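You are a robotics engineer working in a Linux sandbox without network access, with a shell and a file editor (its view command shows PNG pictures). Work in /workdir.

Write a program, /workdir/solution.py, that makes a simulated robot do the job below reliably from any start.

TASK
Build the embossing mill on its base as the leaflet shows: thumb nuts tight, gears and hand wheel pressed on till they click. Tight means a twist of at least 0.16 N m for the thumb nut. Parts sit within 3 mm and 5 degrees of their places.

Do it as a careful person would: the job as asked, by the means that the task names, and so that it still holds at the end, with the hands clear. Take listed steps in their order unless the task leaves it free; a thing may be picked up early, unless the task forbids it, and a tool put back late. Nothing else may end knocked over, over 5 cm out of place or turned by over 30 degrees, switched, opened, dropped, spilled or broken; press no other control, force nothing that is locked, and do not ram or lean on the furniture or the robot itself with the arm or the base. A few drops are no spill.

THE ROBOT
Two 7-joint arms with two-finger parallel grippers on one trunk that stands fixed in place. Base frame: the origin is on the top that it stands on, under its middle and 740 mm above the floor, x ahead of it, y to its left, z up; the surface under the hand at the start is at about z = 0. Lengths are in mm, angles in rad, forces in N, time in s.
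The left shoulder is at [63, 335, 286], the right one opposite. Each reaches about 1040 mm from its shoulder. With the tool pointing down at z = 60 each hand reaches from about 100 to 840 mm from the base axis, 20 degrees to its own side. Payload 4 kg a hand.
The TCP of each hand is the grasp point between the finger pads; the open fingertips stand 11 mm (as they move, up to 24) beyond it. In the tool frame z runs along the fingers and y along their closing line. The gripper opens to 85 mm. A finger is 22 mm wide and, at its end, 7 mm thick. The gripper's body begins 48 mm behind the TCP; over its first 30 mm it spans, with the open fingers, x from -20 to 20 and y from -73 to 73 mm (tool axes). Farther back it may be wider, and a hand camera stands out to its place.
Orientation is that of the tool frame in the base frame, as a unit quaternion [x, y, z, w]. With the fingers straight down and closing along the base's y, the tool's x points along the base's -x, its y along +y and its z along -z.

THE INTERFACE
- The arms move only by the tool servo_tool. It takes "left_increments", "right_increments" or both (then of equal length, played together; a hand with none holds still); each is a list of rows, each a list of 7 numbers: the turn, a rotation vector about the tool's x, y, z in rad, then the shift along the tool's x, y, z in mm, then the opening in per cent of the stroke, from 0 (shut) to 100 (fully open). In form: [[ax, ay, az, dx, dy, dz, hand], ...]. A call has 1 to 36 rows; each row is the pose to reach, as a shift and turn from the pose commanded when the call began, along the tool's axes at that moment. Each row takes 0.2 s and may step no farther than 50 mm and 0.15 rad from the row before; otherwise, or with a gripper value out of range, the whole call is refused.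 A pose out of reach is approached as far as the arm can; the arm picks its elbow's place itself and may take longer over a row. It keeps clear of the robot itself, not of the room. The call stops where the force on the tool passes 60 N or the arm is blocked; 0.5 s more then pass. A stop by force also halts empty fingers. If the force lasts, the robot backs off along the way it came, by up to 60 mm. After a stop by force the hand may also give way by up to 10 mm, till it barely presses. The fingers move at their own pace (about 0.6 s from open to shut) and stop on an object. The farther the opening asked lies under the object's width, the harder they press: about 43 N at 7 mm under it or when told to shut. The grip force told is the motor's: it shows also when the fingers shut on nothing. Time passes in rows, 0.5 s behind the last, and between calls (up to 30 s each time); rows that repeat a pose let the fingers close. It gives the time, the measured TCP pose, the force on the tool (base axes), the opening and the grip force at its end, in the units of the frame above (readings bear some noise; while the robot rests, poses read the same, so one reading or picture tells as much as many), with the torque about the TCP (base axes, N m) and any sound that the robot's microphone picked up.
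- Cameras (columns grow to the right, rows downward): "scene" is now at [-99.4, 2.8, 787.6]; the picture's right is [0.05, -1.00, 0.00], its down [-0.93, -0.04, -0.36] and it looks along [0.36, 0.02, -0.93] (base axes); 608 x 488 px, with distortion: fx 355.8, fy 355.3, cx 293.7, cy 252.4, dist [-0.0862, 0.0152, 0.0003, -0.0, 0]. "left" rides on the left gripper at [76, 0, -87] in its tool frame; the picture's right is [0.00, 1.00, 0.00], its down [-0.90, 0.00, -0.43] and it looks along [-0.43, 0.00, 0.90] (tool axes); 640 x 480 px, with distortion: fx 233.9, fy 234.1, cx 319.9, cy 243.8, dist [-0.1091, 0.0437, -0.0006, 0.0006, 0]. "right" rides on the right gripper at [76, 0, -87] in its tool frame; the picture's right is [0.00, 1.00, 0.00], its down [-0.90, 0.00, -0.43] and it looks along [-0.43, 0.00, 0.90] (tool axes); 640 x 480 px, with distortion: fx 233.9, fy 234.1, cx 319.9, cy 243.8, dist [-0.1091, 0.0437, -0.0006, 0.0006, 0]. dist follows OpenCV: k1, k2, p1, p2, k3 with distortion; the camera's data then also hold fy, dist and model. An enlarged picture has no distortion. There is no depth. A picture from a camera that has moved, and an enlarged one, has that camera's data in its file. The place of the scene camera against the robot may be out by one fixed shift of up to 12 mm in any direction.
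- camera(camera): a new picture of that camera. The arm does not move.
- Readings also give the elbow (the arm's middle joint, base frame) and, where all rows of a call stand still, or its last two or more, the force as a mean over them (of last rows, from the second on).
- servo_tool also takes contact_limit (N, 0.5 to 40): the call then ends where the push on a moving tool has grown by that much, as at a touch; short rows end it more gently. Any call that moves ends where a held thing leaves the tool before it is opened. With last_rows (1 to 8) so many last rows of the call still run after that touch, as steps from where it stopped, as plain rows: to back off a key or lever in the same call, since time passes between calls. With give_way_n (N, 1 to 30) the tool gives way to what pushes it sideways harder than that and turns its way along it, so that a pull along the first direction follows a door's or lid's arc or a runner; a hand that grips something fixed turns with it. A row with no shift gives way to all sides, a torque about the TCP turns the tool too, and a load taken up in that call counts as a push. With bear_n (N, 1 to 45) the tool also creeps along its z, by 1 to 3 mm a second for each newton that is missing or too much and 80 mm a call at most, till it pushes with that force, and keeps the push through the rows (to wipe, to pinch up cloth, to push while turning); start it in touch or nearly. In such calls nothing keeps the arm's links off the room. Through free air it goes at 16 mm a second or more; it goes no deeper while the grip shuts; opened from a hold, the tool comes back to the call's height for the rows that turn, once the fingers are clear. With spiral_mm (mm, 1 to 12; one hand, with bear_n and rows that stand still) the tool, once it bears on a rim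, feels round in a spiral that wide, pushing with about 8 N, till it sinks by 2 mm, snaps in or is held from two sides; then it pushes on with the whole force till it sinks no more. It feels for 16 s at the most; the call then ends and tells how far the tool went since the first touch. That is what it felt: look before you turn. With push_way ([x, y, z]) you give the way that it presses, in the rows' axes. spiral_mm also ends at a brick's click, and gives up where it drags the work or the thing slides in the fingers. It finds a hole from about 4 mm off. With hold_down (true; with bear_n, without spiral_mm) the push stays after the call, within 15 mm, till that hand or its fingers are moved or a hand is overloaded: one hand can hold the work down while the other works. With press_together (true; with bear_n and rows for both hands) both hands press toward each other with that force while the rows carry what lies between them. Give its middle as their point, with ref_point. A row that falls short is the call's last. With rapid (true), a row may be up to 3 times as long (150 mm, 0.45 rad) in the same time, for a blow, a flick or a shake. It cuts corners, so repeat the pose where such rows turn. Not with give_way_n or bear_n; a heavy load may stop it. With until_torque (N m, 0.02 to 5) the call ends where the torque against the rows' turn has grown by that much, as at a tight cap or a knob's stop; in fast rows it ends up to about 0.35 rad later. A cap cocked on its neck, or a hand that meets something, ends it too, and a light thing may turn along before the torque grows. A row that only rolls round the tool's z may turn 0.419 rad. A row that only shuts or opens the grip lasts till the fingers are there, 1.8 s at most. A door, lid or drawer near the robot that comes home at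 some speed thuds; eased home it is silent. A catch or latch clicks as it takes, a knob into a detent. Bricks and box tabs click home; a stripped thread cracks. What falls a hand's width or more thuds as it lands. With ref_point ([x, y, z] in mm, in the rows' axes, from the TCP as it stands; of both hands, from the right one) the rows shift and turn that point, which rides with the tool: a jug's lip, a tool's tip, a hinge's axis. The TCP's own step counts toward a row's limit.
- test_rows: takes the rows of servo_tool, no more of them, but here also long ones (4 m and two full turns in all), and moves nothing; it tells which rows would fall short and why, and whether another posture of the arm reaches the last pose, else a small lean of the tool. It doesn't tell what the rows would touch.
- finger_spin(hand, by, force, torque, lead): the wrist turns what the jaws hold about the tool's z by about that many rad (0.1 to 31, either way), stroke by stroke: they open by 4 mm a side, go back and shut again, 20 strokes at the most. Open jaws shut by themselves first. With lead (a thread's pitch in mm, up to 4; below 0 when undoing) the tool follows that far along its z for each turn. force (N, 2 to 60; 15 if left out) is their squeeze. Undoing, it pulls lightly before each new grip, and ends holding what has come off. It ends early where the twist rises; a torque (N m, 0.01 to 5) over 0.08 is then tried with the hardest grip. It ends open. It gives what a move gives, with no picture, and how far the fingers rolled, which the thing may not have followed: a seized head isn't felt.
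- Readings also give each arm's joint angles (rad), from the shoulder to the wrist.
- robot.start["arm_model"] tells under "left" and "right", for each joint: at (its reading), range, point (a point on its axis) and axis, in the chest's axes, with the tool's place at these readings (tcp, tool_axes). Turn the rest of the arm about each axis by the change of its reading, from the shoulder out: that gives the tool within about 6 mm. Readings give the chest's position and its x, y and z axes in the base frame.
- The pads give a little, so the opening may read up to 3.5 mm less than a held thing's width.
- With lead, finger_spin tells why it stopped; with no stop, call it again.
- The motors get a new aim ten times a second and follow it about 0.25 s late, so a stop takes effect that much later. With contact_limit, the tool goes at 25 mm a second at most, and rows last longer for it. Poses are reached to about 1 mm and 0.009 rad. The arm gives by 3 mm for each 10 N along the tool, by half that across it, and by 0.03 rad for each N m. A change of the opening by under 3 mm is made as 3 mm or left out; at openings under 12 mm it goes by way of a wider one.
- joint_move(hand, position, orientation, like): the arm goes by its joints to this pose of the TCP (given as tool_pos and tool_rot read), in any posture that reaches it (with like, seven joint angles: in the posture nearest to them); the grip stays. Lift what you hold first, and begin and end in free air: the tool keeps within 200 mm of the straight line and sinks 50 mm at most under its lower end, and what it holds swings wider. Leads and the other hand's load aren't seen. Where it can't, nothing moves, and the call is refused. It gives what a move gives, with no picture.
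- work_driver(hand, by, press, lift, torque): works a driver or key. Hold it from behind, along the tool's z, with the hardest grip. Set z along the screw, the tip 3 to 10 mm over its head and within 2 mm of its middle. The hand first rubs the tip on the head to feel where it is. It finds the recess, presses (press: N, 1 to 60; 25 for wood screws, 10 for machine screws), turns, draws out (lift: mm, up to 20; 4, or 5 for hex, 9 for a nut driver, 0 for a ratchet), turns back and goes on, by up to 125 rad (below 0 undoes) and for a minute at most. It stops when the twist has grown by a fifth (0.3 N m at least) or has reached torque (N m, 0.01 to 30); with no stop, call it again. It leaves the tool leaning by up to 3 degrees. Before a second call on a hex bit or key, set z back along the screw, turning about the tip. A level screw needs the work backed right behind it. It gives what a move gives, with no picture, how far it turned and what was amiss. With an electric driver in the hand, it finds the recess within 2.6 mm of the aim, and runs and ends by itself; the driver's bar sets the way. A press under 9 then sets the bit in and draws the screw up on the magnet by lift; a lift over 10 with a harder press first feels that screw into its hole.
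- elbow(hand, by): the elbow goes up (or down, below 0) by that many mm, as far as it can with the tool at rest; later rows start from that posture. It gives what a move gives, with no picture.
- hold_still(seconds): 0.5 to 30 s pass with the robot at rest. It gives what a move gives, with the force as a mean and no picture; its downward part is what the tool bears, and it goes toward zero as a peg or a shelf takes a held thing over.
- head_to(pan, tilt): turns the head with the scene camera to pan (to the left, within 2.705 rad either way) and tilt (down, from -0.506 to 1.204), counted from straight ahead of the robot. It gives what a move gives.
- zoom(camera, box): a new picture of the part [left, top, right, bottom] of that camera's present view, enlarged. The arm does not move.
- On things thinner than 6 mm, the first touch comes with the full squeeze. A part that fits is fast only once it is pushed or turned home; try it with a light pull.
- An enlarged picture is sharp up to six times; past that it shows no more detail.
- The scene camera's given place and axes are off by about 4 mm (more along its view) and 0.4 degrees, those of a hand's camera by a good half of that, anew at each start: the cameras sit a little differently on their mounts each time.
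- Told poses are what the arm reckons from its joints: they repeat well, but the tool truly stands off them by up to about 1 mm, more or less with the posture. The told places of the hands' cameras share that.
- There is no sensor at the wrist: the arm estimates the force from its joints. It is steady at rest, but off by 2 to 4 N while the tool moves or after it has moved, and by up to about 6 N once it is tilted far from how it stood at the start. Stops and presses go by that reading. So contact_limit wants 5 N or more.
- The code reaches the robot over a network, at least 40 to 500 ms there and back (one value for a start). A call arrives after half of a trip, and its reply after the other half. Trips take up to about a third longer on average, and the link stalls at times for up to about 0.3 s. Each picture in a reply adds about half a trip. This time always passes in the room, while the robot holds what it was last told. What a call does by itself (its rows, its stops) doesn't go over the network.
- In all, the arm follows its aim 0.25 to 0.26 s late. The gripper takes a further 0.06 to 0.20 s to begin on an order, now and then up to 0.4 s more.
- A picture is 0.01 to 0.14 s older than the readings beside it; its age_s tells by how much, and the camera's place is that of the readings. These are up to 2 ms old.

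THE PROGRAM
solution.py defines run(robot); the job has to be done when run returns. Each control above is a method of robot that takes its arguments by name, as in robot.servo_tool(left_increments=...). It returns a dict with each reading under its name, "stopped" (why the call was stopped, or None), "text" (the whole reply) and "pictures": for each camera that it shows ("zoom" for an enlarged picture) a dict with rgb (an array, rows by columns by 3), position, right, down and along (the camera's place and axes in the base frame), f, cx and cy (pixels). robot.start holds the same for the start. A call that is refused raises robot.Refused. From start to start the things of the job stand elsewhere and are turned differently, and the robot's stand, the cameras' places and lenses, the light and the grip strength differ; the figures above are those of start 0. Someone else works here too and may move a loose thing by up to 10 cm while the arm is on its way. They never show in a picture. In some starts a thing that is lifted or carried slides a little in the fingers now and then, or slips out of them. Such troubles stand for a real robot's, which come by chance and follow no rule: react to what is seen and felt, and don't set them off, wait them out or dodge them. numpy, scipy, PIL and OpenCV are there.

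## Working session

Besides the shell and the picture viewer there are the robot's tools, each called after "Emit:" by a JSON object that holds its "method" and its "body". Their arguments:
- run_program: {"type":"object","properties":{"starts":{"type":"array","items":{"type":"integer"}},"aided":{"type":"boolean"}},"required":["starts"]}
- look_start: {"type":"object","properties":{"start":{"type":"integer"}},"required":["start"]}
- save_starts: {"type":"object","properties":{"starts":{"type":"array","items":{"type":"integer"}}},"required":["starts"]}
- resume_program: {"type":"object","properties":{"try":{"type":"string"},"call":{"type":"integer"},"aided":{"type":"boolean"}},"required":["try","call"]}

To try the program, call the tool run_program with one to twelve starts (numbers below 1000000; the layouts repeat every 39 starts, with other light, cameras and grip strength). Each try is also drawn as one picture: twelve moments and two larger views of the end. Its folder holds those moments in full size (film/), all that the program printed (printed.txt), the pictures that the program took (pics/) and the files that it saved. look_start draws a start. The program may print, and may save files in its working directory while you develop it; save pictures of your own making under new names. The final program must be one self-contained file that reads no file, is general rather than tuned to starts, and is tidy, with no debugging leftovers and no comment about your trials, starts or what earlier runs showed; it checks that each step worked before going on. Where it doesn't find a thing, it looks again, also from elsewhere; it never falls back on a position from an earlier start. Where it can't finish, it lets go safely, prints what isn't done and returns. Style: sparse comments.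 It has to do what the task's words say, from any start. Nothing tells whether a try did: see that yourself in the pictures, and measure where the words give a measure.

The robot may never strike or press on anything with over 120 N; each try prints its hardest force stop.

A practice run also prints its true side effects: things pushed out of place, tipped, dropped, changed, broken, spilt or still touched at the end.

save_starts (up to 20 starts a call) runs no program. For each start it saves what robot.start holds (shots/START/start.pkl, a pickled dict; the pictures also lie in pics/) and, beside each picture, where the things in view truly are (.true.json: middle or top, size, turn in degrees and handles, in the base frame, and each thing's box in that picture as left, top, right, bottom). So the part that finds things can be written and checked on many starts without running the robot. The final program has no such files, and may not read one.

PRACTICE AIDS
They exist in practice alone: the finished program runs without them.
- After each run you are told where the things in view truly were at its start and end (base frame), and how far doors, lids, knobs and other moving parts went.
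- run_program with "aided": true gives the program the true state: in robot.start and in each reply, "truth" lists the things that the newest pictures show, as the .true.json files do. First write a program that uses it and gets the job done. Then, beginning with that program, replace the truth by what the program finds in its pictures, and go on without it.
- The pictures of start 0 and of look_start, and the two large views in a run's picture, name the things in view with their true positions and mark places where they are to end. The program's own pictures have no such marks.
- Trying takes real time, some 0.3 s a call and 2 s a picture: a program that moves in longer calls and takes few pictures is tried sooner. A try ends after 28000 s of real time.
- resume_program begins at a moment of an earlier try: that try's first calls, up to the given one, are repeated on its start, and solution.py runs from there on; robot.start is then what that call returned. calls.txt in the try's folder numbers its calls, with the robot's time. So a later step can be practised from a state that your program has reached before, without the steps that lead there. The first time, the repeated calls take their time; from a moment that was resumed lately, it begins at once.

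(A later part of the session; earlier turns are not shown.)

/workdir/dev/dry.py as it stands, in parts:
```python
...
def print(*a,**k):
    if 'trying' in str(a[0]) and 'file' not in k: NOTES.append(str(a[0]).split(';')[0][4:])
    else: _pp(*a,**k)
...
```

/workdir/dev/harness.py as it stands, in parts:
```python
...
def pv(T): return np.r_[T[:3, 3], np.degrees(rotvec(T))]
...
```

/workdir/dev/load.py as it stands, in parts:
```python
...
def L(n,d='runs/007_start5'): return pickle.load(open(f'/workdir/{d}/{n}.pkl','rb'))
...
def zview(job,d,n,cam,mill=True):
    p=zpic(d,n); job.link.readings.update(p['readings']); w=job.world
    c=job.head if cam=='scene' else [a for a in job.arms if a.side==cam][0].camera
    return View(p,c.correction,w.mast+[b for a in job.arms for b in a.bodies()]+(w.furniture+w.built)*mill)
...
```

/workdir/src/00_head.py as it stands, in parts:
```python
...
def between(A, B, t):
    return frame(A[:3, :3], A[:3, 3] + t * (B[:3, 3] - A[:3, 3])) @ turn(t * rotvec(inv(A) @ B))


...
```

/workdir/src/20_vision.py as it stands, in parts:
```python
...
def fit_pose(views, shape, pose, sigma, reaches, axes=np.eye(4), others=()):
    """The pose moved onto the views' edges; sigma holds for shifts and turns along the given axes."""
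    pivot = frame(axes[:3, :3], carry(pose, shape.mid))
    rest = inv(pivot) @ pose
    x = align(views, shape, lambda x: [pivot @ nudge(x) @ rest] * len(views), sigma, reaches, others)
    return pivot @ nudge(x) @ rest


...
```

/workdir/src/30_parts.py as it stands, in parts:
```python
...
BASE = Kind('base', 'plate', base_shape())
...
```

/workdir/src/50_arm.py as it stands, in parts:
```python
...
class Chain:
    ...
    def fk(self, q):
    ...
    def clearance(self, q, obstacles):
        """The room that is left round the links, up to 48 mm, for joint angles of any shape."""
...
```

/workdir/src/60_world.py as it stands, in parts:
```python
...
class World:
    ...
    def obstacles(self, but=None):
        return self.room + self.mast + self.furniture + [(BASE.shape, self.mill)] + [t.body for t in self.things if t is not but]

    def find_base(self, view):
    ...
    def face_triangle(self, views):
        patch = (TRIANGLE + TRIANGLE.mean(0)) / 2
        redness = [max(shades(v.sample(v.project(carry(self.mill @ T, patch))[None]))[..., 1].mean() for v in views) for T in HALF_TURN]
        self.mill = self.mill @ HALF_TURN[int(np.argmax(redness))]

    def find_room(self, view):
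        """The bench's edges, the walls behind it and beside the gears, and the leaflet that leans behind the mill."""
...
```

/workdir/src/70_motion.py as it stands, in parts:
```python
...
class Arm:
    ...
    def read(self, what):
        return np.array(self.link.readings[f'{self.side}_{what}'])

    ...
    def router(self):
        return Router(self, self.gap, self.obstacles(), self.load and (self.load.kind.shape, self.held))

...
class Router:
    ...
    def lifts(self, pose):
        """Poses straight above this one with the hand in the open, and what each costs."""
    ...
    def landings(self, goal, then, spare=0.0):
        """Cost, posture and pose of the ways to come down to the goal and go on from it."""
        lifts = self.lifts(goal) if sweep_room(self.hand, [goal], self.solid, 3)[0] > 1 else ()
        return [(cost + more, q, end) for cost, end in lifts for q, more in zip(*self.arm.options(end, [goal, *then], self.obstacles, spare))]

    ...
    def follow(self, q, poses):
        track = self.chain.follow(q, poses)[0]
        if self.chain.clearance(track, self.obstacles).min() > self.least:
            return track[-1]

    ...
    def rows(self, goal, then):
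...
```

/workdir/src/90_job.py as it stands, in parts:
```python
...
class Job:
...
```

View /workdir/view/a.jpg

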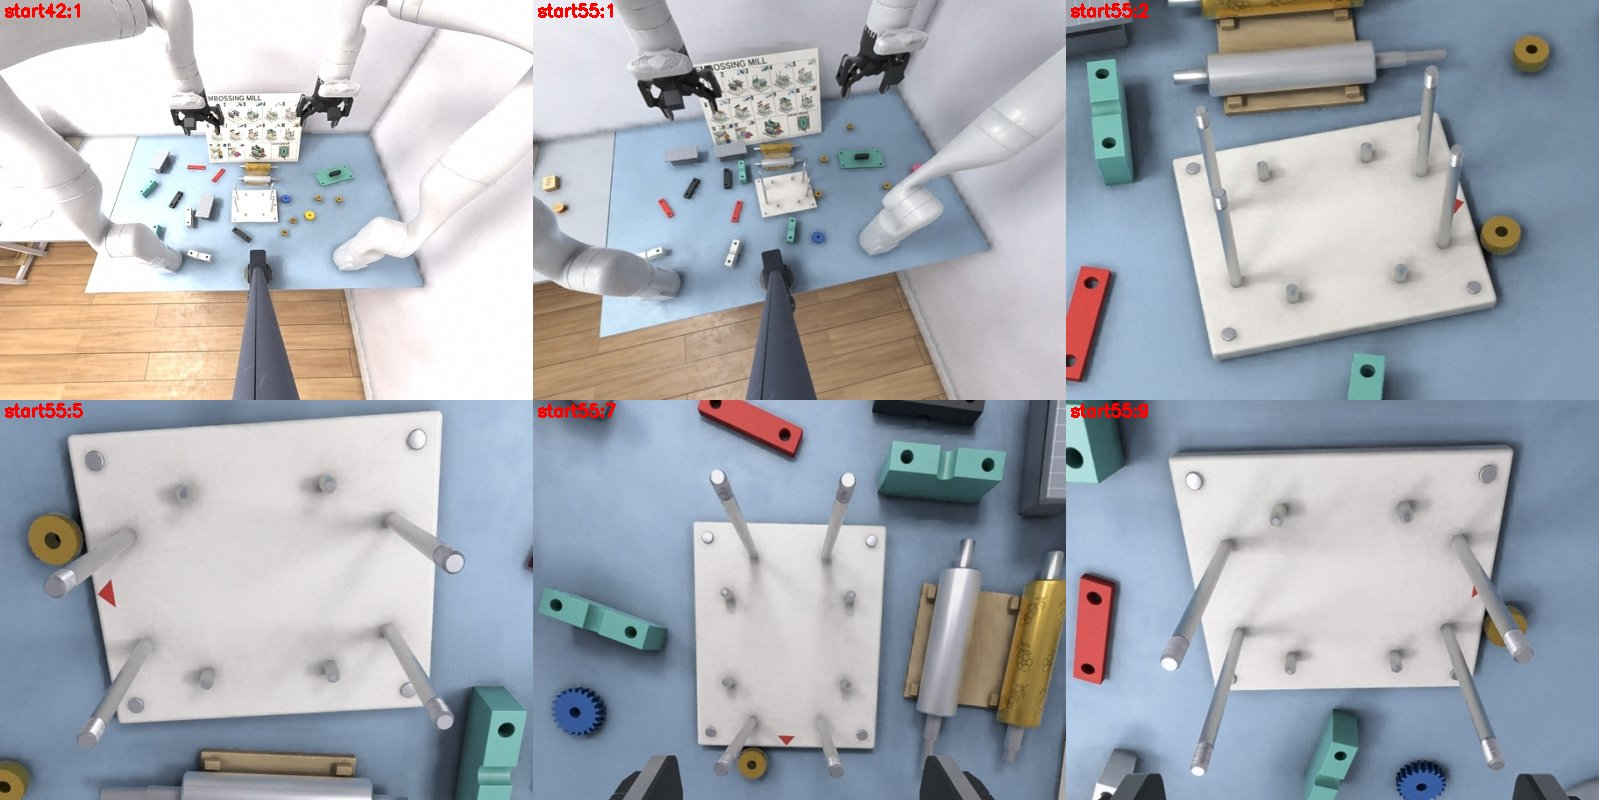

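```bash
cd /workdir && cat dev/surv.py; cat > /tmp/t6.py <<'EOF'
exec(open('/workdir/dev/load.py').read())
st=pickle.load(open('/workdir/shots/55/start.pkl','rb')); _ROBOT[0].start=st; job=Job(_ROBOT[0]); w=job.world; d='runs/030_start55'
v=zview(job,d,1,'scene',False); w.mill=w.find_base(v); c=zview(job,d,2,'scene',False); w.mill=fit_pose([c],BASE.shape,w.mill,[4,4,4,.005,.005,.02],[4,3,2,1.5]); w.face_triangle([c]); w.find_room(v)
print(pv(w.mill),w.bench,pv(w.furniture[0][1]))
zview(job,d,11,'right'); L,R=job.arms; print(R.q,L.q)
r=R.router(); print('lifts',[(c,pv(p)) for c,p in r.lifts(R.tool)],r.least)
inward=1
for bearing,lean in itertools.product((0,.5,-.5),(-.1,.1)):
    q=np.r_[bearing*R.chain.sign[0],lean,0,.9,0,1.2,np.clip(R.q[6],-2.2,2.2)]; t=time.time()
    try: rows=r.rows(R.chain.fk(q)[0][0],()); print(len(rows))
    except Trouble as e: print(e,time.time()-t, len(r.landings(R.chain.fk(q)[0][0],())))
EOF
echo
```

```text
exec(open('/workdir/dev/load.py').read())
import re,io
_LOG=io.StringIO()
for d in sys.argv[1:]:
    txt=open(d+'/log.txt').read().split('CKPT prepared')[0]; ns=[int(n) for n in re.findall(r'\[(\d+) [^\]]*\] zoom scene',txt)][3:]
    job=restore(d+'/prepared.ck'); w=job.world; old=w.things; w.things=[]; w.furniture=w.furniture[:1]; t0=time.time()
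    new=w.update([zview(job,d,n,'scene') for n in ns],w.mill[:3,3],1000); out=[]
    for t in new:
        o=[x for x in old if x.kind is t.kind and norm(x.middle-t.middle)<8]
        if not o: out.append(f'NEW {t.kind.name} {t.middle.round()} {t.score:.2f}')
        elif abs(o[0].score-t.score)>0.12: out.append(f'{t.kind.name} {o[0].score:.2f}->{t.score:.2f}')
    out+=[f'LOST {o.kind.name} {o.middle.round()} {o.score:.2f}' for o in old if not any(t.kind is o.kind and norm(o.middle-t.middle)<8 for t in new)]
    print(d,len(ns),len(old),len(new),f'{time.time()-t0:.0f}s',out,'low:',[(t.kind.name[:5],round(float(t.score),2)) for t in new if t.score<1.2],flush=True)
```

Emit:
{"method": "save_starts", "body": {"starts": [42,55,100,101,102,103,104,105,106,107,108,109,110,111,112,113,114,115,116,117]}}

```text
shots/42: start.pkl, pics/000_scene.true.json, pics/000_right.true.json, pics/000_left.true.json
shots/55: start.pkl, pics/000_scene.true.json, pics/000_right.true.json, pics/000_left.true.json
shots/100: start.pkl, pics/000_scene.true.json, pics/000_right.true.json, pics/000_left.true.json
shots/101: start.pkl, pics/000_scene.true.json, pics/000_right.true.json, pics/000_left.true.json
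shots/102: start.pkl, pics/000_scene.true.json, pics/000_right.true.json, pics/000_left.true.json
shots/103: start.pkl, pics/000_scene.true.json, pics/000_right.true.json, pics/000_left.true.json
shots/104: start.pkl, pics/000_scene.true.json, pics/000_right.true.json, pics/000_left.true.json
shots/105: start.pkl, pics/000_scene.true.json, pics/000_right.true.json, pics/000_left.true.json
shots/106: start.pkl, pics/000_scene.true.json, pics/000_right.true.json, pics/000_left.true.json
shots/107: start.pkl, pics/000_scene.true.json, pics/000_right.true.json, pics/000_left.true.json
shots/108: start.pkl, pics/000_scene.true.json, pics/000_right.true.json, pics/000_left.true.json
shots/109: start.pkl, pics/000_scene.true.json, pics/000_right.true.json, pics/000_left.true.json
shots/110: start.pkl, pics/000_scene.true.json, pics/000_right.true.json, pics/000_left.true.json
shots/111: start.pkl, pics/000_scene.true.json, pics/000_right.true.json, pics/000_left.true.json
shots/112: start.pkl, pics/000_scene.true.json, pics/000_right.true.json, pics/000_left.true.json
shots/113: start.pkl, pics/000_scene.true.json, pics/000_right.true.json, pics/000_left.true.json
shots/114: start.pkl, pics/000_scene.true.json, pics/000_right.true.json, pics/000_left.true.json
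shots/115: start.pkl, pics/000_scene.true.json, pics/000_right.true.json, pics/000_left.true.json
shots/116: start.pkl, pics/000_scene.true.json, pics/000_right.true.json, pics/000_left.true.json
shots/117: start.pkl, pics/000_scene.true.json, pics/000_right.true.json, pics/000_left.true.json
```

```bash
cd /workdir && OMP_NUM_THREADS=1 python3 /tmp/t6.py
```

```text
[306.91 -83.95   4.95   0.3    0.08   0.58] [[-348.82 -597.27]
 [ 454.65  607.03]] [566.81 -73.33   4.62   0.14  30.08   0.64]
[ 1.77  1.14  1.92  1.82 -0.91  1.74 -1.31] [ 0.03 -0.1   0.02  0.9   0.01  1.2   2.2 ]
lifts [(np.float64(0.0), array([ 304.  ,  -47.4 ,  207.5 ,  126.16, -119.36,    9.24])), (np.float64(0.14166666666666666), array([ 304.  ,  -47.4 ,  250.  ,  126.16, -119.36,    9.24])), (np.float64(0.375), array([ 304.  ,  -47.4 ,  320.  ,  126.16, -119.36,    9.24])), (np.float64(0.7083333333333334), array([ 304.  ,  -47.4 ,  420.  ,  126.16, -119.36,    9.24]))] -0.5
the right arm has no free way 2.692096471786499 11
the right arm has no free way 3.057797908782959 19
the right arm has no free way 2.761078119277954 11
the right arm has no free way 3.168062686920166 19
the right arm has no free way 3.3676199913024902 11
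the right arm has no free way 3.2286221981048584 19
```

```bash
cd /workdir && ls runs/030_start47 | grep -v '^[zwt][0-9]' | tr '\n' ' '; head -c 600 runs/030_start47/calls.txt; echo; grep -n "^\[64[0-6] " runs/030_start47/log.txt | cut -c1-600
```

```text
calls.txt film film.png log.txt p0.ck p1.ck p10.ck p11.ck p12.ck p13.ck p14.ck p15.ck p16.ck p17.ck p18.ck p19.ck p2.ck p20.ck p3.ck p4.ck p5.ck p6.ck p7.ck p8.ck p9.ck pics prepared.ck printed.txt solution.py 1 0.4 s zoom
2 2.8 s zoom
3 6.8 s servo_tool
4 8.7 s servo_tool
5 8.9 s zoom
6 12.5 s servo_tool
7 12.7 s zoom
8 16.5 s servo_tool
9 16.8 s zoom
10 20.4 s servo_tool
11 20.6 s zoom
12 32.1 s servo_tool
13 36.5 s servo_tool
14 36.7 s zoom
15 40.3 s servo_tool
16 40.5 s zoom
17 44.4 s servo_tool
18 44.6 s zoom
19 48.3 s servo_tool
20 48.5 s zoom
21 58.6 s servo_tool
22 58.8 s zoom
23 59.4 s zoom
24 59.7 s zoom
25 60.0 s zoom
26 60.3 s zoom
27 60.6 s zoom
28 60.9 s zoom
29 88.6 s servo_tool
30 93.3 s servo_tool
31 93.5 s zoom
32 96.8 s zoom
33 108.7 s servo_tool
34 110.3 s servo_tool
35 111.6 s s
1082:[640 2402s r3961] servo_tool right 1 {'contact_limit': 40} [200.4, -18.8, 26.3] gap 38.3 F [-0.3, -1.5, 2.2] err [ 0.  -0.1 -0.2  0.   0.3 -0.1]  
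1083:[641 2402s r3962] zoom right [260 237 381 327]
1084:[641 2402s r3962] sight_load 0.93 moved [ 0.11  0.59 -0.07] [ 0.03 -0.19  0.01] at [ 0.23  0.62 19.86]
1085:[642 2415s r3989] servo_tool right 36 {} [529.5, 19.4, 282.5] gap 38.3 F [-0.6, -2.5, 0.7] err [-0.3  0.6  0.2  0.1  0.1  0.1]  
1086:[643 2419s r3996] PRINT LEAN ar: 63 N
1087:[643 2419s r3996] servo_tool right 15 {} [319.9, -33.3, 118.2] gap 38.3 F [-0.6, -4.2, -0.7] err [ 0.  0.  0. -0. -0.  0.] STOP stopped in row 11 (right hand): the arm was blocked (upper arm on something outside); the commanded pose is now the measured one 
1088:[643 2419s r3996]    text: right joints allow a turn about the tool's z of: [2.967, -2.967] | the right upper arm leant on something, up to 65 N | hardest press of base, trunk or arm so far: 63 N | stops so far: 1 | stopped in row 11 (right hand): the arm was blocked (upper arm on something outside); the commanded pose is now the measured one
1089:[643 2419s r3996] PRINT the right arm fell short: stopped in row 11 (right hand): the arm was blocked (upper arm on something outside); the commanded pose is now the measured one; trying again
1090:[644 2419s r3997] zoom right [261 236 382 327]
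1091:[644 2419s r3998] sight_load 0.89 moved [-2.3  -1.52 -0.29] [-0.01  0.19  0.23] at [-2.07 -0.89 19.57]
1092:[645 2425s r4008] servo_tool right 21 {} [375.9, -145.3, 54.5] gap 38.3 F [-0.7, -1.0, 1.2] err [-0.1 -0.7 -0.4  0.1  0.1  0.1]  
1093:[646 2425s r4009] zoom right [259 241 378 330]
1094:[646 2425s r4009] sight_load 0.89 moved [ 0.67 -0.31  0.84] [ 0.07 -0.18  0.06] at [-1.4  -1.2  20.41]
```

```bash
cd /workdir && cat > /tmp/t7.py <<'EOF'
exec(open('/tmp/t6.py').read().split("zview(job,d,11")[0])
L,R=job.arms
for a,b in ((5,7),(7,9),(9,11)):
    zview(job,d,b,'right'); q1=R.q; goal=R.tool
    zview(job,d,a,'right'); q0=R.q
    rows=R.router().rows(goal,()); tr=R.chain.follow(q0,rows)[0]
    fine=[between(A,B,t) for A,B in zip([R.tool]+rows,rows) for t in (.25,.5,.75,1)]; tf=R.chain.follow(q0,fine)[0]
    print(len(rows),'q0',q0,'\n pred',tr[-1],'\n fine',tf[-1],'\n real',q1,'clear',R.chain.clearance(np.array([tr[-1],tf[-1],q1]),R.obstacles()), 'minq5',np.abs(tr[:,5]).min())
print(R.chain.lo,R.chain.hi)
EOF
OMP_NUM_THREADS=1 python3 /tmp/t7.py
```

```text
[306.91 -83.95   4.95   0.3    0.08   0.58] [[-348.82 -597.27]
 [ 454.65  607.03]] [566.81 -73.33   4.62   0.14  30.08   0.64]
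12 q0 [ 1.73  0.18  1.11  1.85 -0.18  1.22  2.52] 
 pred [ 1.65  0.14  1.44  2.23 -0.56  0.91  1.74] 
 fine [ 1.65  0.14  1.45  2.23 -0.56  0.92  1.74] 
 real [ 1.64  0.13  1.44  2.23 -0.55  0.91  1.73] clear [48. 48. 48.] minq5 0.9144427418804066
13 q0 [ 1.64  0.13  1.44  2.23 -0.55  0.91  1.73] 
 pred [ 1.49  0.81  1.6   1.73 -0.77  1.68  0.2 ] 
 fine [ 1.49  0.8   1.6   1.73 -0.77  1.67  0.19] 
 real [ 1.49  0.81  1.61  1.73 -0.77  1.68  0.2 ] clear [48. 48. 48.] minq5 0.911
13 q0 [ 1.49  0.81  1.61  1.73 -0.77  1.68  0.2 ] 
 pred [ 1.71  1.28  2.06  1.81 -0.98  1.9  -1.2 ] 
 fine [ 1.71  1.28  2.06  1.81 -0.98  1.9  -1.2 ] 
 real [ 1.77  1.14  1.92  1.82 -0.91  1.74 -1.31] clear [14.08 14.06 -3.48] minq5 1.684
[-3.05 -2.2  -3.05  0.03 -3.05 -2.04 -3.05] [3.05 2.2  3.05 2.53 3.05 2.04 3.05]
```

```bash
cd /workdir; ls; wc -l src/*
```

```text
__pycache__
bak
dev
pics
runs
shots
solution.py
src
start0
view
    80 src/00_head.py
   150 src/10_shapes.py
   117 src/20_vision.py
   135 src/30_parts.py
   135 src/40_detect.py
    51 src/45_stereo.py
   155 src/50_arm.py
   237 src/60_world.py
   299 src/70_motion.py
   156 src/80_plan.py
   262 src/85_fit.py
   378 src/90_job.py
  2155 total
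```

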